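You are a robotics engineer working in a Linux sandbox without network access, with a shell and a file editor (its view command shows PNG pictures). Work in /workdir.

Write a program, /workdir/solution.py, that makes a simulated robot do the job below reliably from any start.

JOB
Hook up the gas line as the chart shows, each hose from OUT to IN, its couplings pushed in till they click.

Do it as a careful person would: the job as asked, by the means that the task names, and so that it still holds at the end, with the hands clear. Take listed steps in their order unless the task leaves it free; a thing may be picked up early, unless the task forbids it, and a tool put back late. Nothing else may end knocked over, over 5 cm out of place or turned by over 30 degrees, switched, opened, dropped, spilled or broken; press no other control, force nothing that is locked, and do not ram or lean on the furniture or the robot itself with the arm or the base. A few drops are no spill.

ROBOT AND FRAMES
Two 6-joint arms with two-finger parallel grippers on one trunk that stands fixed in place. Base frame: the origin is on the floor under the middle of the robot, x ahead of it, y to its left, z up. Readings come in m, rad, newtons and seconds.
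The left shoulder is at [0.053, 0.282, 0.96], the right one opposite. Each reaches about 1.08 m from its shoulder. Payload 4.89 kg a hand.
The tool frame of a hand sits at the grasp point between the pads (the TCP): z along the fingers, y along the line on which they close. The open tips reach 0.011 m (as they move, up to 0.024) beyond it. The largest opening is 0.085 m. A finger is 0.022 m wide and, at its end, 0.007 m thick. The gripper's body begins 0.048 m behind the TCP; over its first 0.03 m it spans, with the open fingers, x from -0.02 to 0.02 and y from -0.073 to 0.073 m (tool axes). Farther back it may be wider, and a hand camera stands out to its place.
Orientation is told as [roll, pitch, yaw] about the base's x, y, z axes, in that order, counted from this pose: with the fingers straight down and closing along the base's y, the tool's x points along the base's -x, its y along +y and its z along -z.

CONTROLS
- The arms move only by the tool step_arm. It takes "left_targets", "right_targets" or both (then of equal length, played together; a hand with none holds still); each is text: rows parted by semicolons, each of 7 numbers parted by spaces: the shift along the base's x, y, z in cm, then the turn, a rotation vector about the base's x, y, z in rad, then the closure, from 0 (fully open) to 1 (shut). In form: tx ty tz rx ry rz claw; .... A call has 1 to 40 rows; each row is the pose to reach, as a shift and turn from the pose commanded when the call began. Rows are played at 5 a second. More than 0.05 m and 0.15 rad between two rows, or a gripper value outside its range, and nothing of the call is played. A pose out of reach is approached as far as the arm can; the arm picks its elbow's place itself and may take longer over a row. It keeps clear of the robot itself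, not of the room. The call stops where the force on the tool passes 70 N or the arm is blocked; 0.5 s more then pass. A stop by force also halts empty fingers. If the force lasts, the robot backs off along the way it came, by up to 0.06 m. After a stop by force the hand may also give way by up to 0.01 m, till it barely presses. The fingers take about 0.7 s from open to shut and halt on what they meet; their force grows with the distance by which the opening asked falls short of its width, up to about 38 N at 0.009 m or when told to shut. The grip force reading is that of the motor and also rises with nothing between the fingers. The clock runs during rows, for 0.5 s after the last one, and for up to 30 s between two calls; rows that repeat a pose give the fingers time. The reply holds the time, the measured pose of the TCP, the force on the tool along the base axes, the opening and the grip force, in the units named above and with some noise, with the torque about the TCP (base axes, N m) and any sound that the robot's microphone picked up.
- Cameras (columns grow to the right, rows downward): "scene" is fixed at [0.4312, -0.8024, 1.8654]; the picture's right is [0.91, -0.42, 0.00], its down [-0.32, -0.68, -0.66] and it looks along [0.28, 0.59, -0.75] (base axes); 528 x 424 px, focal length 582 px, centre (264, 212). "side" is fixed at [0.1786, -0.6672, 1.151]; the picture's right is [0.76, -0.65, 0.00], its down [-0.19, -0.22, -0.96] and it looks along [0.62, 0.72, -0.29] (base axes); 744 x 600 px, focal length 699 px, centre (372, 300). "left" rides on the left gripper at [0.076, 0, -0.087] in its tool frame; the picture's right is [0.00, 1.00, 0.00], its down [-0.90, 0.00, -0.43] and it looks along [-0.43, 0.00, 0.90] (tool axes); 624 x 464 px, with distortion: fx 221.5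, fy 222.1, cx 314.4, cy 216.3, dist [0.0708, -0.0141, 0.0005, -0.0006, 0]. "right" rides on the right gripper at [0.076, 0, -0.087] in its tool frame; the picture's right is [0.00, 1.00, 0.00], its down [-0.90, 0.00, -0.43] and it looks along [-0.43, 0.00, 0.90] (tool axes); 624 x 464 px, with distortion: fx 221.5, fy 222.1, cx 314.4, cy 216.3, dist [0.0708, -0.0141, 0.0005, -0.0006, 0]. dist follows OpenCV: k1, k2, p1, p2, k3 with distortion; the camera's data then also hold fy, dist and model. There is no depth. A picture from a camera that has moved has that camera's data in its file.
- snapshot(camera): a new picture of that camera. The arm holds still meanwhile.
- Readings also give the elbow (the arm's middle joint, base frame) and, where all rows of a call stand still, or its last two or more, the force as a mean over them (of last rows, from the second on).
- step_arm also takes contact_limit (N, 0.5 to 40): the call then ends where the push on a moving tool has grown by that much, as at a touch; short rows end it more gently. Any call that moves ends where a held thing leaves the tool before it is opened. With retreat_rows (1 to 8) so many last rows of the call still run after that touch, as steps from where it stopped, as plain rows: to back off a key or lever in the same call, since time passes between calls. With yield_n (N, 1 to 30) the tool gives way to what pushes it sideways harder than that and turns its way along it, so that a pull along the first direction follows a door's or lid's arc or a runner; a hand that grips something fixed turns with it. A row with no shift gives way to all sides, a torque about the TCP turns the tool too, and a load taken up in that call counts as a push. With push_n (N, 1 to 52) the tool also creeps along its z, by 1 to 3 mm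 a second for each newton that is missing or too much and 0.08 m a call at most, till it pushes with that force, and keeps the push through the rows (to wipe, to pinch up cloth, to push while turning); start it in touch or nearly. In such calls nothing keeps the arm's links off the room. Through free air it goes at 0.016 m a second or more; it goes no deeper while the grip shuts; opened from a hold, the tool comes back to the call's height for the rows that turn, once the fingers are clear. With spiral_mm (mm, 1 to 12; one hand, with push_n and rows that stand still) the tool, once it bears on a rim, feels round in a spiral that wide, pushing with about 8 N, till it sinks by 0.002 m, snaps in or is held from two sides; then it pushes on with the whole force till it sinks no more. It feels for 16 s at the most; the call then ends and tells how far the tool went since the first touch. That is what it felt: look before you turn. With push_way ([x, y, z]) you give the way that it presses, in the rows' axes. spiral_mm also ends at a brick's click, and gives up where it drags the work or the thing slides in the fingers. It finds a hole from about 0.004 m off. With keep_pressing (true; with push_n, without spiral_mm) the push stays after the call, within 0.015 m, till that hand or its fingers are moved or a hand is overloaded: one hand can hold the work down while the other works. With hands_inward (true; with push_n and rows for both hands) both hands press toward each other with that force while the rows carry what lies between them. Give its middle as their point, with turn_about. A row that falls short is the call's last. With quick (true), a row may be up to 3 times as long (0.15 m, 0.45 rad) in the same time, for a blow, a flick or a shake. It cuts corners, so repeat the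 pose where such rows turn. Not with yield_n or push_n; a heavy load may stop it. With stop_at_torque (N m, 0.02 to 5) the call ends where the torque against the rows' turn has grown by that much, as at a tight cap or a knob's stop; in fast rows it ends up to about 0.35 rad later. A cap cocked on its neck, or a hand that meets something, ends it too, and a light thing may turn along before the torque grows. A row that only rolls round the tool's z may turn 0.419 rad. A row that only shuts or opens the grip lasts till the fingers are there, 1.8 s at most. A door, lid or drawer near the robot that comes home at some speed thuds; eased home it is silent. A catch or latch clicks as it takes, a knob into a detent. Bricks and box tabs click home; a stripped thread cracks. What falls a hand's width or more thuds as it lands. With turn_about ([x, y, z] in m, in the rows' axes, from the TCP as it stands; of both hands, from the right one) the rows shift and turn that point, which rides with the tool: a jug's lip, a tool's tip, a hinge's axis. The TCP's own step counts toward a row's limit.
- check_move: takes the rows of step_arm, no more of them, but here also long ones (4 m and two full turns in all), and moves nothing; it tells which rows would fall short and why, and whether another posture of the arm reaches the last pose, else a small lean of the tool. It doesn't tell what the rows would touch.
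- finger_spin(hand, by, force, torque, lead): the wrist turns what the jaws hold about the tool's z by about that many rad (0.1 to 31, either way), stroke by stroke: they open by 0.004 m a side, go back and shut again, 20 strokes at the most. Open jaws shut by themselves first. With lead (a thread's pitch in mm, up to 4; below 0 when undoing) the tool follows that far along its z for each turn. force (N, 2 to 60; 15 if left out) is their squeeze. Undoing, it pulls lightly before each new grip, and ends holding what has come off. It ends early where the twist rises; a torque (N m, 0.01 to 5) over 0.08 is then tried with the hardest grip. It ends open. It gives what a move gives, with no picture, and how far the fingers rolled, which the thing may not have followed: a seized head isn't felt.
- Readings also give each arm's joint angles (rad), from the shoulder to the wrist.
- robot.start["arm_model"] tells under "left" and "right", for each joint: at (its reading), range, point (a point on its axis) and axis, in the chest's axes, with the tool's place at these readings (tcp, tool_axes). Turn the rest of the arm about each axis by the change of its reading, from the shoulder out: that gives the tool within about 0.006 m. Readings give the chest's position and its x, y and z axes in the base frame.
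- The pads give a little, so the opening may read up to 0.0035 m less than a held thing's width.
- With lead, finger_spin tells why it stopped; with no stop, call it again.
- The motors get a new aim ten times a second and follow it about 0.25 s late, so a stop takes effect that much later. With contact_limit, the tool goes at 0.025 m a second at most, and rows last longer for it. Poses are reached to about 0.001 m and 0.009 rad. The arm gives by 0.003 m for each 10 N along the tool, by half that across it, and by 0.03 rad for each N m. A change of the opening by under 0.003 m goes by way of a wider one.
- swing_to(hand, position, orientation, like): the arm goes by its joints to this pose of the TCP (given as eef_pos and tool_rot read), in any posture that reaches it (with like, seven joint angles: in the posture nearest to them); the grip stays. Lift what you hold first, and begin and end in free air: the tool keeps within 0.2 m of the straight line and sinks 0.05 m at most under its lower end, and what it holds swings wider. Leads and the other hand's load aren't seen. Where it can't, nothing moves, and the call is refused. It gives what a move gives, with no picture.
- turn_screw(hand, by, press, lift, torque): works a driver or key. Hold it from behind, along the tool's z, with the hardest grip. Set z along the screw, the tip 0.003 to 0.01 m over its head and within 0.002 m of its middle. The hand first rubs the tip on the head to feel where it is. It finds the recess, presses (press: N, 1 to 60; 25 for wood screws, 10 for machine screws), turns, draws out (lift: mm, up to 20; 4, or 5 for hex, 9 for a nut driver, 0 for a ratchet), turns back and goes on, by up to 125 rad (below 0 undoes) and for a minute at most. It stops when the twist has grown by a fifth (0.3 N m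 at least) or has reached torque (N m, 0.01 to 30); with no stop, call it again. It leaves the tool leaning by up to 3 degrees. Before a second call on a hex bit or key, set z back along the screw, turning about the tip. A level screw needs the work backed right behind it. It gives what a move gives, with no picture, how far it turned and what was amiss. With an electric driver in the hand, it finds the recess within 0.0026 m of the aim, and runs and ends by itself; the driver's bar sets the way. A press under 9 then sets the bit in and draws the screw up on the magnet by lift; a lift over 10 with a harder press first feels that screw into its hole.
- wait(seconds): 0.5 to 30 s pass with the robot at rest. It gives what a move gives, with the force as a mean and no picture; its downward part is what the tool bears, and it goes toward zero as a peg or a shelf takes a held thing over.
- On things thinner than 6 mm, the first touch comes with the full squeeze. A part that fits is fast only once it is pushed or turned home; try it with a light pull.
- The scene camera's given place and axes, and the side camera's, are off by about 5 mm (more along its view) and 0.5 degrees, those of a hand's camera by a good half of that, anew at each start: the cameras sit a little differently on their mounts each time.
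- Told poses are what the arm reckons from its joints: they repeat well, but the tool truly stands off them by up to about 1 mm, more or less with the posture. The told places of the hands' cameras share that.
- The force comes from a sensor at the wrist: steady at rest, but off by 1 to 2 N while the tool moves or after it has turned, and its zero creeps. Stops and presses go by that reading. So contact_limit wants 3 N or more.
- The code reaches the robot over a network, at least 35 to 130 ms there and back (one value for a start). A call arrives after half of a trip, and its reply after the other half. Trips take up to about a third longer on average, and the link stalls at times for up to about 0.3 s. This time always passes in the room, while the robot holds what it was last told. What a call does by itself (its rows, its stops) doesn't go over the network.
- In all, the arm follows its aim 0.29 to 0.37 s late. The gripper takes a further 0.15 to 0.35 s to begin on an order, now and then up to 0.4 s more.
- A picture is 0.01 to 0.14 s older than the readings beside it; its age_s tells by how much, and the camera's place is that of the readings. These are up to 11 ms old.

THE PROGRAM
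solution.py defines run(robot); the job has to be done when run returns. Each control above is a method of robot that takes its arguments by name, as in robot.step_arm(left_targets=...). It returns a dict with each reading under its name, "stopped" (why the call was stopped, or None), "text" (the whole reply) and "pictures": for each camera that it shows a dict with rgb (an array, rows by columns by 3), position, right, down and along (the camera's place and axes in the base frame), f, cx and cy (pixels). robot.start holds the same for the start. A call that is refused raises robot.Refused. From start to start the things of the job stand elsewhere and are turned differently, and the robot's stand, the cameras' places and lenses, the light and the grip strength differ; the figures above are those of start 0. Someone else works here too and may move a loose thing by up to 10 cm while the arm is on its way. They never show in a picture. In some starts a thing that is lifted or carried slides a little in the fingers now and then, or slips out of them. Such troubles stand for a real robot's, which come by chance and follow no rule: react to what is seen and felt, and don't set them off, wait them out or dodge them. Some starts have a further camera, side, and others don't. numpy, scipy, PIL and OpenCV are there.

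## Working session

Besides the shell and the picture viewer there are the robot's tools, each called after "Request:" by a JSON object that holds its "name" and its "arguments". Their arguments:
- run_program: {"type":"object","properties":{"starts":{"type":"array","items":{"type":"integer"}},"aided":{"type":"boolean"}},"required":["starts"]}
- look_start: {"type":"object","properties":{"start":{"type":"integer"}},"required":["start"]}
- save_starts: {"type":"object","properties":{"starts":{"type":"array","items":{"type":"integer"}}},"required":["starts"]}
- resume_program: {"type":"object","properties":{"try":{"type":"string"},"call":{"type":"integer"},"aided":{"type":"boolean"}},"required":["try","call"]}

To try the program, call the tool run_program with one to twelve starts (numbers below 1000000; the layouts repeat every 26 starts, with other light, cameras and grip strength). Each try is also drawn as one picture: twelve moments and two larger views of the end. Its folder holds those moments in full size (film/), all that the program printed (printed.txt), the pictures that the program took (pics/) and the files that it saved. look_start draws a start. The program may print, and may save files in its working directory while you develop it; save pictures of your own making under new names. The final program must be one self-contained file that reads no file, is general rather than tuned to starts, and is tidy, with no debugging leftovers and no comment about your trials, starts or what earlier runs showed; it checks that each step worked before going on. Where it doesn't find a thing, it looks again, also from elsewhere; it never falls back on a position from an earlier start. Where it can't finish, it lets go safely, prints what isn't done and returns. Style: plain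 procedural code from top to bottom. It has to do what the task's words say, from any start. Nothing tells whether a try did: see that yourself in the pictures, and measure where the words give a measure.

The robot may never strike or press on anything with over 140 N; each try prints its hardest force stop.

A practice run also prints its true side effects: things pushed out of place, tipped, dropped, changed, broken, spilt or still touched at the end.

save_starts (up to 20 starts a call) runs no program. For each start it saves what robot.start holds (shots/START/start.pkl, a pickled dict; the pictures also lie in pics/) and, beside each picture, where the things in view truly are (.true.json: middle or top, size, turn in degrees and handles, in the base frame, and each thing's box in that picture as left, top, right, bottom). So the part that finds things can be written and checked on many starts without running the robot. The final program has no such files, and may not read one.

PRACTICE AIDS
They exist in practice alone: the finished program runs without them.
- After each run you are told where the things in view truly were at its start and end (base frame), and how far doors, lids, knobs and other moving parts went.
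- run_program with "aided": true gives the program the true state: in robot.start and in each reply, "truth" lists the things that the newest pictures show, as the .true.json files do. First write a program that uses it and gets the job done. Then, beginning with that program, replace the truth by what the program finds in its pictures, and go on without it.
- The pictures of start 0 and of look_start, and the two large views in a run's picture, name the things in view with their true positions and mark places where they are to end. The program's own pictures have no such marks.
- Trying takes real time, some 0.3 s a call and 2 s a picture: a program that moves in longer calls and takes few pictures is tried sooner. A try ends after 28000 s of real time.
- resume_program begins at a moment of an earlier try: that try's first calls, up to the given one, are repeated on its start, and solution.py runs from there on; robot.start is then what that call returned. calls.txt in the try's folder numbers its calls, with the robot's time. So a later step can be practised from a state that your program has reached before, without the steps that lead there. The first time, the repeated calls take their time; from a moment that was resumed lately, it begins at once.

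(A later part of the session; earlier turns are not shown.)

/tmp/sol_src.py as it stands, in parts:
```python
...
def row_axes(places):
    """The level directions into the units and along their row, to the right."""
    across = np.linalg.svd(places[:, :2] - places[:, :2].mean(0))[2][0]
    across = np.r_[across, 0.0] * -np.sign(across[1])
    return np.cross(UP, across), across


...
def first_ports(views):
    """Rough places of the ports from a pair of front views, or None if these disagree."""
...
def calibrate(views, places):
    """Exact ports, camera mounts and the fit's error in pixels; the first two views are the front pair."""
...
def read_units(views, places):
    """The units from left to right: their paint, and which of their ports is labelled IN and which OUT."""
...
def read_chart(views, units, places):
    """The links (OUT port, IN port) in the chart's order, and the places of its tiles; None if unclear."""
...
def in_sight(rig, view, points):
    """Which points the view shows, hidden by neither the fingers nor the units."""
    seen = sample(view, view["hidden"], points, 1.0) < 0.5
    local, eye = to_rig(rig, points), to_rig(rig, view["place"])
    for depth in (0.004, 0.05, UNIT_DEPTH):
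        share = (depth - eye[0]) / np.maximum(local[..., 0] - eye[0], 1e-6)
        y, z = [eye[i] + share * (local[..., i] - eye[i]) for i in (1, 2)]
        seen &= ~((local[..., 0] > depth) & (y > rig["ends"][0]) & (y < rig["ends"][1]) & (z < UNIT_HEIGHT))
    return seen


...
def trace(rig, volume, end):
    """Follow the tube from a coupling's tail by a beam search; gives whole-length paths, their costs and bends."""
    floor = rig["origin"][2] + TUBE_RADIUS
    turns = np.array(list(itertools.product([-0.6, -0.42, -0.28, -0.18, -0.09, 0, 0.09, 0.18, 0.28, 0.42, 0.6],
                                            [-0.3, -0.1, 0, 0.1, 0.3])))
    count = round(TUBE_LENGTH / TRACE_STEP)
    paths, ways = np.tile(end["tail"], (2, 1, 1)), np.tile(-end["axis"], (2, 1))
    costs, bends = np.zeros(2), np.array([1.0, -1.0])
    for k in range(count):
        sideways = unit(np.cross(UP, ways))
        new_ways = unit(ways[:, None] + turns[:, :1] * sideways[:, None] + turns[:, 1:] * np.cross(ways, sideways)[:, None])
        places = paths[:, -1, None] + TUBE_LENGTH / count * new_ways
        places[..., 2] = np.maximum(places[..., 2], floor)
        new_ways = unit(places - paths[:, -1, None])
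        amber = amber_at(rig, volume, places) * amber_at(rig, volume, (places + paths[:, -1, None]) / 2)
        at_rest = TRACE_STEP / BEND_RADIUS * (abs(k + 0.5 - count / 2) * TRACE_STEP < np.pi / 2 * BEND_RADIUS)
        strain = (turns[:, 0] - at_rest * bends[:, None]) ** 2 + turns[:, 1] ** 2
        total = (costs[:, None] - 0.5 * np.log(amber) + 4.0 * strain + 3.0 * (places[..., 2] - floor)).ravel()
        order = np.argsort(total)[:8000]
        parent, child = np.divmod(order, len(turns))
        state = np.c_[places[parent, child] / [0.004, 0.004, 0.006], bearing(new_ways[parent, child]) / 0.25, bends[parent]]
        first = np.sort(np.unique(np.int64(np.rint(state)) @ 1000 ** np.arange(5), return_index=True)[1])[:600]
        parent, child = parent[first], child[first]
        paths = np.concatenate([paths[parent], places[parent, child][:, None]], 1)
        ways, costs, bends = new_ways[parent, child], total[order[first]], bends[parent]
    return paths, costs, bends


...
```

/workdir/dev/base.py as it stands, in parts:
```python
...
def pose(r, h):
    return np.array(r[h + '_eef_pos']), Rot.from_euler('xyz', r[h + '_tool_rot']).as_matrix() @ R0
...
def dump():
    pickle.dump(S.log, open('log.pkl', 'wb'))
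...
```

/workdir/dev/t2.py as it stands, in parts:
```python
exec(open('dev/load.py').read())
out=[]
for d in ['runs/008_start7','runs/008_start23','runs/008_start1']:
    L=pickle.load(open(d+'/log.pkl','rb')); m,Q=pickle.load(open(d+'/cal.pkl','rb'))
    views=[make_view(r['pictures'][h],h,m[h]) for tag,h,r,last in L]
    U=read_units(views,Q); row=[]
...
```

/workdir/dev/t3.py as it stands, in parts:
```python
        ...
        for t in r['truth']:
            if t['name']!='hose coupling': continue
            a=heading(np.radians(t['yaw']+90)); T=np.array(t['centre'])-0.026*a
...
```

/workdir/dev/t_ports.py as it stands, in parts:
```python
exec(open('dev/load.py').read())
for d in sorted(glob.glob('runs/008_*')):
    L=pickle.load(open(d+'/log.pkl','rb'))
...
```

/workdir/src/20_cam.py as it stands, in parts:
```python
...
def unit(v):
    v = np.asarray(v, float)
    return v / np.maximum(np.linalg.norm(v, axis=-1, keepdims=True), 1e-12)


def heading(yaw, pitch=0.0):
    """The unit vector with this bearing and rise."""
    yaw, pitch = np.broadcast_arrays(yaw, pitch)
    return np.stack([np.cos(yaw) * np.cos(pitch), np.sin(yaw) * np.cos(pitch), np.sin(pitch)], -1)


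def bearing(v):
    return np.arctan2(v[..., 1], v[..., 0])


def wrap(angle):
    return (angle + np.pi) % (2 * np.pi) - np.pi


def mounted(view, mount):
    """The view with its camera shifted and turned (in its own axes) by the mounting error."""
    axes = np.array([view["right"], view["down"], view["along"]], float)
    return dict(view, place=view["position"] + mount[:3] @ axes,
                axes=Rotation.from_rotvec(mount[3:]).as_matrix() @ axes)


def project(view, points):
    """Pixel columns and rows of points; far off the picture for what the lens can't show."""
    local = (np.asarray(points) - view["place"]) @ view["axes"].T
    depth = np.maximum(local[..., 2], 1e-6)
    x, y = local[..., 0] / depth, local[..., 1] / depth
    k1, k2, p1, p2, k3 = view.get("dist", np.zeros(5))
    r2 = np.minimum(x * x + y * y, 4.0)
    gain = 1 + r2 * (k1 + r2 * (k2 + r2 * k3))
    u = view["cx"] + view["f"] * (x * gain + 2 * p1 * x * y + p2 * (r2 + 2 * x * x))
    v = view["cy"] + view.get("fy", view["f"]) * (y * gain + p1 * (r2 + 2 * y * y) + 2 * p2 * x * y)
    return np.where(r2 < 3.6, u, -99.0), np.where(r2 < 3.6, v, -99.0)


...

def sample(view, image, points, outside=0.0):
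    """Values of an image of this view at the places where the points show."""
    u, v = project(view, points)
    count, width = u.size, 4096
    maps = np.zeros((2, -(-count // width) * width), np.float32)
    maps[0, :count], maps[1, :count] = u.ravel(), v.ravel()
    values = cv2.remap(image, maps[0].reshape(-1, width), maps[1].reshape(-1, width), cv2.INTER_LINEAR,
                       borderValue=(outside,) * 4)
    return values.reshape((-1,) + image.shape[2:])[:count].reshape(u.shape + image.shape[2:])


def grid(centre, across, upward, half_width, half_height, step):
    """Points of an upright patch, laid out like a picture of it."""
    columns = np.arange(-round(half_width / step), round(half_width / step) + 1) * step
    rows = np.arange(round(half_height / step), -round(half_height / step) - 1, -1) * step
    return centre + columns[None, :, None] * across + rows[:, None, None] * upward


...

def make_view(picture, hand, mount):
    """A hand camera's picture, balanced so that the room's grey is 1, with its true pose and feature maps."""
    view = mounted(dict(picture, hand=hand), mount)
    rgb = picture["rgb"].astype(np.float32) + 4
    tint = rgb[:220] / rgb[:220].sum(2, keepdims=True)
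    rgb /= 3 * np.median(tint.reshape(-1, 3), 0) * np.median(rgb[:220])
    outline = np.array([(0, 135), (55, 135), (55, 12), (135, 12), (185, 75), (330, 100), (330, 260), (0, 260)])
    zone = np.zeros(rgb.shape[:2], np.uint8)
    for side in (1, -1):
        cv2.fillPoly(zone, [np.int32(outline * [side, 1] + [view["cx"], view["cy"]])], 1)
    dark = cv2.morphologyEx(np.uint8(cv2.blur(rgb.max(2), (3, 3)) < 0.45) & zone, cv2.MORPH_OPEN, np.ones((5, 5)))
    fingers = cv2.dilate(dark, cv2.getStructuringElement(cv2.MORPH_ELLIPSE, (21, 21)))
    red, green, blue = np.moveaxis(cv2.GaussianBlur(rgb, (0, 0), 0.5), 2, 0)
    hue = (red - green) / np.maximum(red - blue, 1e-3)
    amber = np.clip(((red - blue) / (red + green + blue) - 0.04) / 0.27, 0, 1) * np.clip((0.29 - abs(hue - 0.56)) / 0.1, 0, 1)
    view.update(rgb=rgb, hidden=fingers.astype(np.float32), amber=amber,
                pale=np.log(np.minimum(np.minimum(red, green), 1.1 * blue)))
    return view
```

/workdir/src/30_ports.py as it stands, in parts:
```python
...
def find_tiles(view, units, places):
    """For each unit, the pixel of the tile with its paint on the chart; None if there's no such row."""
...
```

View /workdir/v/a.png

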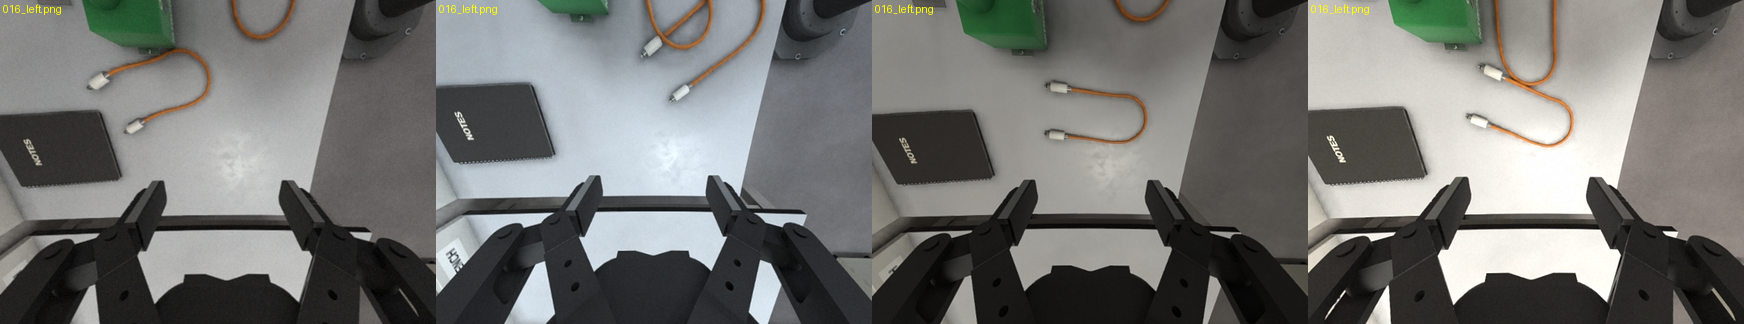

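```bash
cd /workdir; mkdir -p old; cp -r src old/src_v0; python3 - <<'E'
import re
s=open('src/20_cam.py').read()
a=s.index('def mounted'); b=s.index('def sample')
s=s[:a]+'''def mounted(view, mount):
    """The view with its camera shifted and turned (in its own axes) by the mounting error."""
    return dict(view, place=view["place"] + mount[:3] @ view["axes"],
                axes=Rotation.from_rotvec(mount[3:]).as_matrix() @ view["axes"])


def project(view, points):
    """Pixel columns and rows of points; off the picture for what lies behind the camera."""
    u, v, depth = np.moveaxis((np.asarray(points) - view["place"]) @ (view["lens"] @ view["axes"]).T, -1, 0)
    ahead, depth = depth > 0.01, np.maximum(depth, 0.01)
    return np.where(ahead, u / depth, -99.0), np.where(ahead, v / depth, -99.0)


def rays(view, pixels):
    pixels = np.reshape(pixels, (-1, 2))
    return unit(np.c_[pixels, np.ones(len(pixels))] @ np.linalg.inv(view["lens"]).T @ view["axes"])


'''+s[b:]
a=s.index('def make_view')
s=s[:a]+'''def make_view(picture, hand):
    """A hand camera's picture without distortion, balanced so that the room's grey is 1, and its feature maps."""
    lens = np.array([[picture["f"], 0, picture["cx"]], [0, picture.get("fy", picture["f"]), picture["cy"]], [0, 0, 1]])
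    height, width = picture["rgb"].shape[:2]
    u, v = cv2.initUndistortRectifyMap(lens, np.array(picture.get("dist", np.zeros(5)), float), None, lens,
                                       (width, height), cv2.CV_32FC1)
    rgb = cv2.remap(picture["rgb"], u, v, cv2.INTER_CUBIC, borderMode=cv2.BORDER_REPLICATE).astype(np.float32) + 4
    upper = rgb[:height // 2]
    rgb /= 3 * np.median((upper / upper.sum(2, keepdims=True)).reshape(-1, 3), 0) * np.median(upper)

    zone = np.zeros((height, width), np.uint8)
    for side in (1, -1):
        cv2.fillPoly(zone, [np.int32(FINGER_ZONE * [side, 1] + lens[:2, 2])], 1)
    dark = cv2.morphologyEx(np.uint8(cv2.blur(rgb.max(2), (3, 3)) < 0.45) & zone, cv2.MORPH_OPEN, np.ones((5, 5)))
    fingers = cv2.dilate(dark, cv2.getStructuringElement(cv2.MORPH_ELLIPSE, (21, 21)))
    beyond = (u < 2) | (u > width - 3) | (v < 2) | (v > height - 3)

    red, green, blue = np.moveaxis(cv2.GaussianBlur(rgb, (0, 0), 0.5), 2, 0)
    hue = (red - green) / np.maximum(red - blue, 1e-3)
    warmth = (red - blue) / (red + green + blue)
    return {"hand": hand, "lens": lens, "place": np.array(picture["position"], float),
            "axes": np.array([picture["right"], picture["down"], picture["along"]], float),
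            "rgb": rgb, "hidden": np.float32(fingers | beyond),
            "amber": np.clip((warmth - 0.04) / 0.27, 0, 1) * np.clip((0.29 - abs(hue - 0.56)) / 0.1, 0, 1),
            "pale": np.log(np.minimum(np.minimum(red, green), 1.1 * blue))}
'''
open('src/20_cam.py','w').write(s)
E
cat > src/10_head.py <<'E'
"""Hook up the gas line: read the chart, then plug each hose into the OUT and IN ports that it shows.

Lengths are in metres. Once the ports are found, all places are in the rig's frame: from the bench under the
middle of the row of ports, x into the units, y to the left, z up. A hand's pose is (x, y, z, yaw, lean).
A coupling is told by its tail (where the tube enters it) and its axis (toward the nose).
"""
import itertools

import cv2
import numpy as np
from scipy.optimize import least_squares
from scipy.spatial.transform import Rotation

HANDS = ("left", "right")
SIDE = {"left": 1.0, "right": -1.0}
INWARD, UP = np.array([1.0, 0.0, 0.0]), np.array([0.0, 0.0, 1.0])

# Hose and coupling; places on a coupling are counted from its tail.
TUBE_LENGTH, TUBE_RADIUS, BEND_RADIUS = 0.40, 0.003, 0.048
SLEEVE_FROM, SLEEVE_TO, NOSE_TIP, SLEEVE_RADIUS = 0.008, 0.038, 0.052, 0.008
GRIP_AT = 0.020

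# Units, their ports and the bench.
RING_RADIUS, BORE_RADIUS, PORT_HEIGHT = 0.012, 0.004, 0.042
UNIT_WIDTH, UNIT_DEPTH, UNIT_HEIGHT, VESSEL_TOP = 0.088, 0.10, 0.071, 0.20
BENCH_FRONT = -0.30

# Half of the part of a hand camera's picture in which its fingers show, in pixels from the centre.
FINGER_ZONE = np.array([(0, 135), (55, 135), (55, 12), (135, 12), (185, 75), (330, 100), (330, 260), (0, 260)])

# Tracing: cell size of the search volume, step along the tube, the worst cost accepted for a hose.
CELL = np.array([0.002, 0.002, 0.004])
TRACE_STEP, WORST_TRACE = 0.01, 45.0

# The gripper: tool axes at zero yaw and lean, reach of the shut fingertips, closures and the lean it works with.
DOWN = np.diag([-1.0, 1.0, -1.0])
FINGERTIP, FINGER_WIDTH, FINGER_THICKNESS = 0.0235, 0.022, 0.008
OPEN, ROUND_SLEEVE, ROUND_TUBE, LET_GO, SHUT = 0.0, 0.6, 0.72, 0.68, 1.0
LEAN = 0.3

# Poses of the left hand, mirrored for the right one. The first is in the base frame, the others in the rig's.
FRONT_VIEW = np.array([0.63, 0.16, 1.03, 0.0, 1.08])
PORT_VIEWS = np.array([[-0.11, 0.21, 0.135, -0.4, 0.6], [-0.09, 0.165, 0.125, 0.45, 0.35]])
BENCH_VIEWS = np.array([[-0.085, 0.16, 0.245, 0.0, -0.1], [-0.08, 0.45, 0.245, 1.57, -0.1]])
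VIEW_SHIFTS = np.array([[0, 0, 0, 0, 0], [-0.06, 0.05, 0.02, 0, 0], [0.02, 0.09, -0.02, -0.2, 0],
                        [-0.10, 0.01, 0.06, 0.2, 0]])

E
cat > src/40_hoses.py <<'E'

# ---------------------------------------------------------------- couplings and hoses

def in_sight(rig, view, points):
    """Which points the view shows, hidden by neither the fingers nor the units."""
    seen, eye = sample(view, view["hidden"], points, 1.0) < 0.5, view["place"]
    for depth in (0.004, UNIT_DEPTH / 2, UNIT_DEPTH):
        share = (depth - eye[0]) / np.maximum(points[..., 0] - eye[0], 1e-6)
        y, z = [eye[i] + share * (points[..., i] - eye[i]) for i in (1, 2)]
        seen &= ~((points[..., 0] > depth) & (y > rig["row"][0]) & (y < rig["row"][1]) & (z < UNIT_HEIGHT))
    return seen


def grip_point(coupling):
    return coupling["tail"] + GRIP_AT * coupling["axis"]


def views_of(rig, views, coupling):
    """The views that show this coupling, nearest first."""
    points = coupling["tail"] + np.outer([0, SLEEVE_TO], coupling["axis"])
    return sorted((view for view in views if in_sight(rig, view, points).all()),
                  key=lambda view: np.linalg.norm(view["place"] - coupling["tail"]))


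def coupling_match(view, tails, axes, gap):
    """How well couplings at these poses fit a view, 0 to 1; edges are probed a gap to either side."""
    flank = unit(np.cross(axes, tails + GRIP_AT * axes - view["place"]))
    facing = np.cross(axes, flank)

    def probe(name, along, beside=0.0, toward=0.0):
        along, beside, toward = [np.ravel(a)[None, :, None] for a in np.broadcast_arrays(along, beside, toward)]
        return sample(view, view[name],
                      tails[:, None] + along * axes[:, None] + beside * flank[:, None] + toward * facing[:, None])

    def edge(inner, outer):
        covered = probe("amber", *outer)
        return np.mean((1 - covered) * np.tanh((probe("pale", *inner) - probe("pale", *outer)) / 0.2) + 0.25 * covered, 1)

    body = np.linspace(SLEEVE_FROM + 0.004, SLEEVE_TO - 0.004, 5)
    sides = [edge((body, s * (SLEEVE_RADIUS - gap)), (body, s * (SLEEVE_RADIUS + gap))) for s in (1, -1)]
    rim = ([-0.006, -0.0045, 0.0045, 0.006], [0.0053, 0.0066, 0.0066, 0.0053])
    ends = [edge((at - s * gap, *rim), (at + s * gap, *rim)) for at, s in ((SLEEVE_FROM, -1), (SLEEVE_TO, 1))]
    behind = [-0.003, -0.006, -0.010]
    beside_tube = np.maximum(*[probe("amber", behind, s * 0.0045).mean(1) for s in (1, -1)])
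    tube = probe("amber", behind).mean(1) * (1 - 0.3 * beside_tube)
    cut = probe("amber", -gap, 0, TUBE_RADIUS)[:, 0] - probe("amber", gap, 0, TUBE_RADIUS)[:, 0]
    terms = np.clip([sides[0], sides[1], 0.5 * (np.maximum(*ends) + np.mean(ends, 0)), tube, cut], 0, 1)
    return (1 - probe("amber", body).mean(1)) * np.prod(0.03 + terms, 0) ** 0.4


def coupling_score(rig, views, tails, axes, gap=0.003):
    """The match in all views that show a pose, nearer ones counting more, less a little for a raised pose."""
    total, weights = np.zeros(len(tails)), np.full(len(tails), 1e-6)
    for view in views:
        seen = in_sight(rig, view, tails) & in_sight(rig, view, tails + SLEEVE_TO * axes)
        if seen.any():
            weight = 1 / np.sum((tails[seen] - view["place"]) ** 2, 1)
            total[seen] += weight * coupling_match(view, tails[seen], axes[seen], gap)
            weights[seen] += weight
    raised = np.minimum(tails[:, 2] + GRIP_AT * axes[:, 2] - SLEEVE_RADIUS, 0.01) / 0.01 + 2 * np.abs(axes[:, 2])
    return total / weights * (1 - 0.04 * raised)


def fit_coupling(rig, views, guess, spread, gaps=(0.003, 0.003, 0.002, 0.002, 0.0015, 0.0015)):
    """The pose near a guess that fits best; spread is how far its place, bearing and rise are varied at first."""
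    views = views_of(rig, views, guess)[:3]
    best = np.r_[grip_point(guess), bearing(guess["axis"]), np.arcsin(guess["axis"][2])]
    spread = np.array(spread) * ([1] * 5 if len(views) > 1 else [1, 1, 0, 1, 0])
    random = np.random.default_rng(0)
    for gap in gaps:
        poses = best + np.vstack([np.zeros(5), random.normal(size=(300, 5))]) * spread
        if spread[2] > 0:
            poses[1::3, 2], poses[1::3, 4] = SLEEVE_RADIUS, 0.0
            poses[:, 2] = np.maximum(poses[:, 2], SLEEVE_RADIUS + 0.014 * np.abs(np.sin(poses[:, 4])))
        axes = heading(poses[:, 3], poses[:, 4])
        best = poses[np.argmax(coupling_score(rig, views, poses[:, :3] - GRIP_AT * axes, axes, gap))]
        spread *= 0.6
    axis = heading(best[3], best[4])
    tail = best[:3] - GRIP_AT * axis
    return {"tail": tail, "axis": axis, "port": None, "score": coupling_score(rig, views, tail[None], axis[None])[0]}


def amber_volume(rig, views):
    """For cells over the bench, how surely a tube runs through them (0.3 if unseen) and how many views show them."""
    corner = np.array([BENCH_FRONT - 0.10, rig["row"][0] - 0.42, TUBE_RADIUS])
    shape = np.int32(np.array([0.68, rig["row"][1] + 0.42 - corner[1], 0.088]) / CELL)
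    floor = corner + np.moveaxis(np.indices((*shape[:2], 1)), 0, -1)[:, :, 0] * CELL
    logs, weights, counts = np.zeros((3, shape[2], *shape[:2]), np.float32)
    for view in views:
        tube = cv2.GaussianBlur(view["amber"], (0, 0), 0.9)
        tube /= np.maximum(cv2.dilate(tube, np.ones((7, 7))), 0.6)
        layers = np.dstack([np.log(0.02 + tube), 1 - view["hidden"]])
        nearness = np.float32(in_sight(rig, view, floor) / np.linalg.norm(floor - view["place"], axis=-1))
        for level in range(shape[2]):
            plane = np.c_[[0, CELL[1], 0], [CELL[0], 0, 0], corner + level * CELL * UP - view["place"]]
            cut = cv2.warpPerspective(layers, view["lens"] @ view["axes"] @ plane, (shape[1], shape[0]),
                                      flags=cv2.INTER_LINEAR | cv2.WARP_INVERSE_MAP)
            weight = nearness * (cut[..., 1] > 0.99)
            logs[level] += weight * cut[..., 0]
            weights[level] += weight
            counts[level] += weight > 0
    amber = np.where(counts > 0, np.exp(logs / np.maximum(weights, 1e-6)), 0.3)
    return {"corner": corner, "amber": np.moveaxis(amber, 0, 2), "views": np.moveaxis(counts, 0, 2)}


def amber_at(volume, points):
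    index = np.rint((points - volume["corner"]) / CELL).astype(int)
    index[..., 2] = np.maximum(index[..., 2], 0)
    inside = np.all((index >= 0) & (index < volume["amber"].shape), -1)
    return np.where(inside, volume["amber"][tuple(np.moveaxis(index * inside[..., None], -1, 0))], 0.1)


def seated(rig, port):
    """The coupling that is home in this port."""
    return {"tail": rig["ports"][port] - SLEEVE_TO * INWARD, "axis": INWARD, "port": port, "score": 0.8}


def find_couplings(rig, views, volume, known):
    """Further couplings, where a tube ends in a pale sleeve; only two views together can show a raised one."""
    cells = np.argwhere((volume["amber"] > 0.45) & (volume["views"] > 0))
    flat = cells[:, 2] == 1
    raised = np.isin(cells[:, 2], (3, 5, 7, 9, 11)) & (volume["views"][tuple(cells.T)] > 1)
    guesses = [np.zeros((0, 6))]
    for yaw, pitch in itertools.product(np.arange(36) * np.pi / 18, (0.0, -0.35, 0.25)):
        axis = heading(yaw, pitch)
        places = volume["corner"] + cells[raised | (flat & (pitch == 0))] * CELL + 0.001 * UP
        places = places[(places[:, 2] + SLEEVE_TO * axis[2] > 0.005) & (amber_at(volume, places + 0.006 * axis) < 0.6)]
        along = amber_at(volume, places[:, None] + np.outer([-0.005, -0.010, 0.006, 0.014, 0.024], axis))
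        places = places[along[:, :2].min(1) - along[:, 2:].mean(1) > 0.4]
        guesses.append(np.c_[places + 0.001 * axis, np.tile(axis, (len(places), 1))])
    tails, axes = np.hsplit(np.vstack(guesses), 2)
    scores = coupling_score(rig, views, tails, axes)

    def same_as(coupling, points):
        offsets = points - grip_point(coupling)
        lines = [unit(grip_point(coupling) - view["place"]) for view in views_of(rig, views, coupling)]
        return np.any([np.linalg.norm(offsets, axis=-1) < 0.014]
                      + [np.linalg.norm(np.cross(offsets, line), axis=-1) < 0.008 for line in lines], 0)

    for coupling in known:
        scores[same_as(coupling, tails + GRIP_AT * axes)] = 0
    found = []
    for _ in range(2 * len(rig["ports"]) - len(known)):
        if not np.any(scores > 0.15):
            break
        k = np.argmax(scores)
        guess = {"tail": tails[k], "axis": axes[k]}
        fit = fit_coupling(rig, views, guess, [0.002, 0.002, 0.003, 0.1, 0.12])
        for coupling in (guess, fit):
            scores[same_as(coupling, tails + GRIP_AT * axes)] = 0
        if fit["score"] > 0.25 and not any(same_as(other, grip_point(fit)) for other in known + found):
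            found.append(fit)
    return found


def trace(volume, end):
    """Follow the tube from a coupling's tail by a beam search; gives whole-length paths, their costs and bends."""
    turns = np.array(list(itertools.product([-0.6, -0.4, -0.23, -0.1, 0, 0.1, 0.23, 0.4, 0.6], [-0.2, 0, 0.2])))
    count = round(TUBE_LENGTH / TRACE_STEP)
    paths, ways = np.tile(end["tail"], (2, 1, 1)), np.tile(-end["axis"], (2, 1))
    costs, bends = np.zeros(2), np.array([1.0, -1.0])
    for k in range(count):
        sideways = unit(np.cross(UP, ways))[:, None]
        new_ways = unit(ways[:, None] + turns[:, :1] * sideways + turns[:, 1:] * np.cross(ways[:, None], sideways))
        places = paths[:, -1, None] + TRACE_STEP * new_ways
        places[..., 2] = np.maximum(places[..., 2], TUBE_RADIUS)
        new_ways = unit(places - paths[:, -1, None])
        amber = amber_at(volume, places) * amber_at(volume, (places + paths[:, -1, None]) / 2)
        at_rest = TRACE_STEP / BEND_RADIUS * (abs(k + 0.5 - count / 2) * TRACE_STEP < np.pi / 2 * BEND_RADIUS)
        strain = (turns[:, 0] - at_rest * bends[:, None]) ** 2 + turns[:, 1] ** 2
        total = (costs[:, None] - 0.5 * np.log(amber) + 4.0 * strain + 3.0 * (places[..., 2] - TUBE_RADIUS)).ravel()
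        order = np.argsort(total)[:4000]
        parent, child = np.divmod(order, len(turns))
        state = np.c_[places[parent, child] / [0.004, 0.004, 0.006], bearing(new_ways[parent, child]) / 0.25, bends[parent]]
        first = np.sort(np.unique(np.int64(np.rint(state)) @ 1000 ** np.arange(5), return_index=True)[1])[:500]
        parent, child = parent[first], child[first]
        paths = np.concatenate([paths[parent], places[parent, child][:, None]], 1)
        ways, costs, bends = new_ways[parent, child], total[order[first]], bends[parent]
    return paths, costs, bends


def find_hoses(rig, volume, ends):
    """Pair the couplings by their tubes; a hose's path starts at its first end, and it may have only that one."""
    traces = [trace(volume, end) for end in ends]
    joins = {}
    for (i, (paths, costs, bends)), (j, end) in itertools.product(enumerate(traces), enumerate(ends)):
        miss = paths[:, -1] - end["tail"]
        along = miss @ end["axis"]
        aside = np.linalg.norm((miss - along[:, None] * end["axis"]) * [1, 1, 0.5], axis=1)
        askew = np.linalg.norm(unit(paths[:, -1] - paths[:, -2]) - end["axis"], axis=1)
        total = costs + (along / 0.012) ** 2 + (aside / 0.006) ** 2 + 3 * askew ** 2
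        k = np.argmin(total)
        joins[i, j] = (total[k], paths[k], bends[k])
    pairs = {}
    for i, j in itertools.combinations(range(len(ends)), 2):
        a, b = (i, j) if joins[i, j][0] < joins[j, i][0] else (j, i)
        cost = joins[a, b][0] + min(joins[b, a][0] - joins[a, b][0], 6.0) / 2
        if cost < WORST_TRACE:
            pairs[i, j] = {"ends": [ends[a], ends[b]], "path": joins[a, b][1], "bend": joins[a, b][2],
                           "cost": cost + 10 * (1.6 - ends[i]["score"] - ends[j]["score"])}
    plans = [()]
    for pair in pairs:
        plans += [plan + (pair,) for plan in plans if len(plan) < len(rig["links"]) and not set(pair) & set(sum(plan, ()))]
    worth = np.array([sum(WORST_TRACE + 10 - pairs[pair]["cost"] for pair in plan) for plan in plans])
    chosen = plans[np.argmax(worth)]
    hoses = [dict(pairs[pair], margin=worth.max() - max(w for w, plan in zip(worth, plans) if pair not in plan))
             for pair in chosen]
    unpaired = sorted(set(range(len(ends))) - set(sum(chosen, ())), key=lambda i: -ends[i]["score"])
    for i in unpaired[:len(rig["ports"]) - 2 * len(chosen)]:
        paths, costs, bends = traces[i]
        hoses.append({"ends": [ends[i]], "path": paths[0], "bend": bends[0], "cost": costs[0], "margin": 0.0})
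    return hoses

E
cat > dev/load.py <<'E'
import glob, pickle, sys, time, json, os, numpy as np, cv2
from PIL import Image
np.set_printoptions(precision=4, suppress=True, linewidth=160)
SRC=''.join(open(f).read() for f in sorted(glob.glob('/workdir/src/*.py')))
open('/tmp/sol_src.py','w').write(SRC)
exec(compile(SRC,'/tmp/sol_src.py','exec'))
COL=[(255,0,0),(0,200,0),(0,80,255),(255,0,255),(0,220,220),(255,255,0),(0,0,0),(255,255,255)]*3
def draw(view,hoses,sc=1.5,extra=()):
    im=np.clip(view['rgb']*140,0,255).astype('u1'); im=cv2.resize(im,None,fx=sc,fy=sc)
    def px(P): return np.int32((np.stack(project(view,P),-1)+0.5)*sc)
    for h,c in list(zip(hoses,COL))+[({'path':np.zeros((0,3)),'ends':list(extra)},(255,255,0))]:
        for p in px(h['path']): cv2.circle(im,tuple(p.tolist()),1,c,-1)
        for e in h['ends']:
            a,b=px(np.array([e['tail'],e['tail']+NOSE_TIP*e['axis']]))
            if min(a.min(),b.min())>0: cv2.line(im,tuple(a.tolist()),tuple(b.tolist()),c,1)
    return im
def torig(rig,view):
    v=mounted(view,rig['mounts'][view['hand']])
    return dict(v,place=rig['axes']@(v['place']-rig['origin']),axes=v['axes']@rig['axes'].T)
E
cat > dev/t_hose.py <<'E'
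exec(open('dev/load.py').read())
out=[]
for d in sorted(glob.glob('runs/009_*'))+sorted(glob.glob('runs/008_*')):
    L=pickle.load(open(d+'/log.pkl','rb'))
    V=[make_view(r['pictures'][h],h) for tag,h,r,last in L]
    t0=time.time()
    P=first_ports(V[:2]); m,Q,err=calibrate(V[:6],P); W=[mounted(v,m[v['hand']]) for v in V[:6]]
    U=read_units(W,Q); links,tiles=read_chart(W[:2],U,Q)
    inward,across=row_axes(Q); o=Q.mean(0)-PORT_HEIGHT*UP
    rig={'origin':o,'axes':np.array([inward,-across,UP]),'links':links,'mounts':m}; rig['ports']=(Q-o)@rig['axes'].T
    y=rig['ports'][:,1]; rig['row']=(y.min()-0.02,y.max()+0.044)
    views=[torig(rig,v) for v in V[6:]]
    print(d,'%.1fs err %.2f'%(time.time()-t0,err),o,links==[(0,3),(4,1),(2,6),(7,5)])
    T={tuple(t['centre']):t for l in L for t in l[2]['truth'] if t['name']=='hose coupling'}
    t0=time.time(); vol=amber_volume(rig,views); t1=time.time(); cs=find_couplings(rig,views,vol,[]); t2=time.time(); H=find_hoses(rig,vol,cs); t3=time.time()
    print('  %.1f %.1f %.1f'%(t1-t0,t2-t1,t3-t2),[(len(h['ends']),round(h['cost'].item(),1),round(float(h['margin']),1)) for h in H])
    s=''
    for c in cs:
        ctr=(c['tail']+0.026*c['axis'])@rig['axes']+o; k=min(T,key=lambda k:np.linalg.norm(ctr-k))
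        e=np.linalg.norm(ctr-k)*1000
        s+=' [%.2f %d %d %d]'%(c['score'],round(e),np.degrees(wrap(2*(bearing(c['axis'])-np.radians(T[k]['yaw']+90)))/2),np.degrees(np.arcsin(c['axis'][2])))
    print('  ',s.replace(', ',','))
    out.append(np.hstack([draw(v,H,0.8,cs)[:260] for v in views[::-1]]))
Image.fromarray(np.vstack(out[:6])).save('v/a.png')
E
python3 dev/t_hose.py
```

```text
runs/009_start0 2.6s err 0.09 [0.8687 0.0359 0.7232] True
  0.3 0.8 0.8 [(2, 9.8, 45.2), (2, 10.1, 44.9), (2, 14.4, 40.6), (2, 22.7, 32.3)]
    [1.02 2 0 0] [1.01 2 0 1] [0.98 3 1 0] [0.94 3 0 0] [0.95 2 0 -1] [0.86 3 1 0] [0.84 3 2 0] [0.88 2 1 0]
runs/009_start14 2.4s err 0.08 [0.8692 0.035  0.7261] True
  0.3 0.9 1.2 [(2, 12.7, 30.1), (2, 15.2, 14.9), (2, 10.9, 44.1), (2, 16.3, 38.7)]
    [1.00 2 0 0] [1.02 2 0 0] [0.95 2 0 0] [0.90 2 0 2] [0.96 2 0 0] [0.89 2 -1 0] [0.89 2 0 0] [0.75 3 0 0] [0.40 83 11 0] [0.40 122 39 0] [0.27 92 -41 0]Traceback (most recent call last):
  File "/workdir/dev/t_hose.py", line 8, in <module>
    U=read_units(W,Q); links,tiles=read_chart(W[:2],U,Q)
                       ^^^^^^^^^^^
TypeError: cannot unpack non-iterable NoneType object
```

```bash
cd /workdir; cat > /tmp/t.py <<'E'
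exec(open('dev/load.py').read())
for d in sorted(glob.glob('runs/009_*'))+sorted(glob.glob('runs/008_*')):
    L=pickle.load(open(d+'/log.pkl','rb'))
    V=[make_view(r['pictures'][h],h) for tag,h,r,last in L]
    P=first_ports(V[:2]); m,Q,err=calibrate(V[:6],P); W=[mounted(v,m[v['hand']]) for v in V[:6]]
    m8,Q8,err8=calibrate(V[:8],P)
    U=read_units(W,Q); 
    px=[find_tiles(v,U,Q) for v in W[:2]]
    print(d,Q.mean(0),Q8.mean(0),np.round(m['left']*1000,1),np.round(m['right']*1000,1),[p is not None for p in px], read_chart(W[:2],U,Q) is not None)
    if d.endswith('t16'): print(U,px); Image.fromarray(np.hstack([draw(v,[],1.2) for v in W[:2]])).save('v/a.png')
E
python3 /tmp/t.py
```

```text
runs/009_start0 [0.8687 0.0359 0.7652] [0.8686 0.0358 0.766 ] [-0.5  0.2 10.4  2.4  4.4  0.8] [ 4.4  1.6  1.5  0.9 -1.1 -3.7] [True, True] True
runs/009_start14 [0.8692 0.035  0.7681] [0.8694 0.0354 0.7676] [-1.6 -0.9  3.3 -0.5 -1.6 -3.3] [ 3.7 -0.2  4.   4.6 -0.9 -1.7] [True, True] True
runs/009_start16 [0.869  0.0346 0.768 ] [0.8689 0.0345 0.768 ] [-0.2 -0.1 -3.3 -2.9  6.7 -1.3] [-0.2 -0.1 -4.8  4.3  2.5  4.3] [True, True] False
[{'paint': array([0.3316, 0.6163, 0.3931], dtype=float32), 'OUT': 0}, {'paint': array([0.3401, 0.4424, 0.6925], dtype=float32), 'IN': 1, 'OUT': 2}, {'paint': array([0.2713, 0.2757, 0.2869], dtype=float32), 'IN': 3, 'OUT': 4}, {'paint': array([0.8329, 0.7057, 0.3305], dtype=float32), 'OUT': 5}, {'paint': array([0.7504, 0.3214, 0.3029], dtype=float32), 'IN': 6, 'OUT': 7}] [array([[346.7649, 228.1591],
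       [267.7102, 228.0053],
       [307.0557, 228.2391],
       [190.1774, 227.0751],
       [229.1365, 227.9709]]), array([[472.895 , 226.123 ],
       [393.644 , 225.7634],
       [433.091 , 226.3134],
       [316.0213, 224.8687],
       [354.802 , 225.161 ]])]
runs/009_start21 [ 0.8699 -0.014   0.7662] [ 0.8698 -0.0138  0.7669] [ 1.2  0.  -6.1  2.1  0.2 -0.2] [ 2.1  0.6  3.7 -0.8  0.8 -3.3] [True, True] True
runs/009_start22 [0.8695 0.0356 0.7671] [0.8694 0.0357 0.7673] [ 0.3 -2.1 -0.8  0.1  1.3  0.5] [ 1.5 -1.2 -4.4 -1.   1.6 -6.4] [True, True] True
runs/009_start25 [0.8689 0.0352 0.7664] [0.8688 0.0353 0.7666] [-1.3  1.3  7.3 -0.2 -5.7  0.8] [-1.3  1.5 -0.4  0.8 -1.6  1.7] [True, True] True
runs/008_start1 [0.8689 0.0349 0.7658] [0.869  0.035  0.7663] [ 4.2  1.9  1.2  0.2 -7.3 -3.1] [-1.4  1.6  0.3  3.4 -0.6 -2.8] [True, True] True
runs/008_start14 [0.8693 0.0352 0.7681] [0.8691 0.0352 0.7674] [-1.5 -1.2  3.6  0.  -1.8 -3.8] [ 3.9 -0.2  4.2  4.4 -1.1 -1.7] [True, True] True
runs/008_start18 [ 0.8694 -0.0143  0.7674] [ 0.8695 -0.0144  0.7671] [ 1.4 -3.7  2.8 -0.9  0.3 -3.9] [ 3.3 -0.   1.3  3.5  1.7 -0.3] [True, True] True
runs/008_start22 [0.8694 0.0358 0.7678] [0.8693 0.0357 0.7674] [ 0.4 -1.7 -1.3  0.8  1.1  0.6] [ 1.6 -1.4 -4.6  0.8  1.5 -6.9] [True, True] True
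runs/008_start23 [ 0.8691 -0.0151  0.7651] [ 0.8686 -0.0152  0.7657] [ 2.  -1.6  0.2  0.8 -3.8 -6.6] [ 2.   3.  -2.2  0.   0.1 -2.1] [True, True] True
runs/008_start24 [0.8694 0.0356 0.7681] [0.8692 0.0358 0.7682] [-0.7 -1.6 -2.9  1.3 -1.5 -1.4] [-3.5  1.6 -0.7  1.8  1.1  0.5] [True, True] True
runs/008_start5 [ 0.8695 -0.0154  0.7683] [ 0.8698 -0.0154  0.7673] [-1.4 -0.6 -2.2 -1.  -0.1 -1.8] [-1.5 -0.   1.2  0.1  1.7 -5.1] [True, True] True
runs/008_start7 [0.8702 0.0358 0.766 ] [0.8701 0.036  0.7669] [ 0.1  0.7 -8.5 -0.2 -3.1  0.4] [ 0.7  0.4  0.2  1.2  1.9 -4.2] [True, True] True
```

View /workdir/v/a.png

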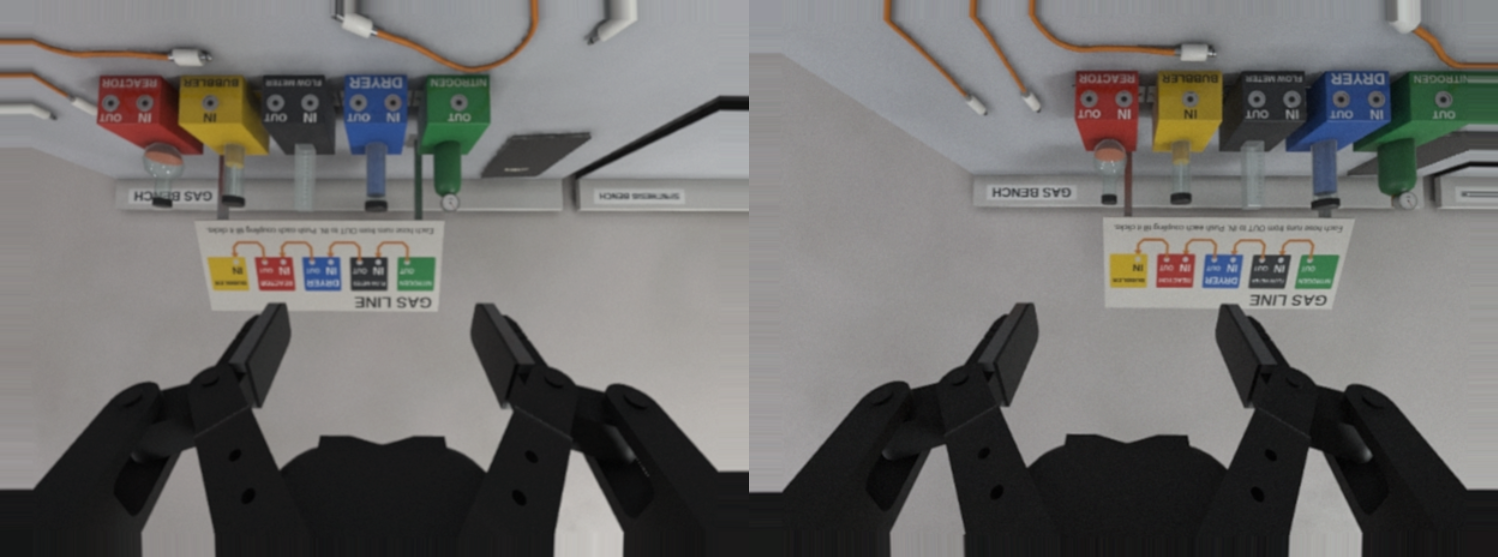

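```bash
cd /workdir; cat > /tmp/t.py <<'E'
exec(open('dev/load.py').read())
rows=[];C={}
for d in sorted(glob.glob('runs/009_*'))+sorted(glob.glob('runs/008_*')):
    L=pickle.load(open(d+'/log.pkl','rb'))
    V=[make_view(r['pictures'][h],h) for tag,h,r,last in L]
    P=first_ports(V[:2]); m,Q,err=calibrate(V[:8],P); W=[mounted(v,m[v['hand']]) for v in V[:8]]
    pickle.dump((m,Q),open(d+'/cal.pkl','wb'))
    inward,across=row_axes(Q); row=[]
    for place in Q:
        face = grid(place + 0.006 * UP, across, UP, 0.018, 0.021, 0.001)
        clear = [v for v in W if sample(v, v["hidden"], face, 1.0).max() == 0]
        view = max(clear, key=lambda v: (unit(place - v["place"]) @ inward) ** 2 / np.linalg.norm(place - v["place"]))
        row.append(np.pad(np.clip(sample(view, view["rgb"], face)*150,0,255).astype('u1'),((1,1),(1,1),(0,0))))
    rows.append(np.hstack(row))
im=np.hstack([np.vstack(rows[:7]),np.vstack(rows[7:])])
Image.fromarray(cv2.resize(im,None,fx=2.4,fy=2.4,interpolation=cv2.INTER_NEAREST)).save('v/a.png')
E
python3 /tmp/t.py
```

```text
(no output)
```

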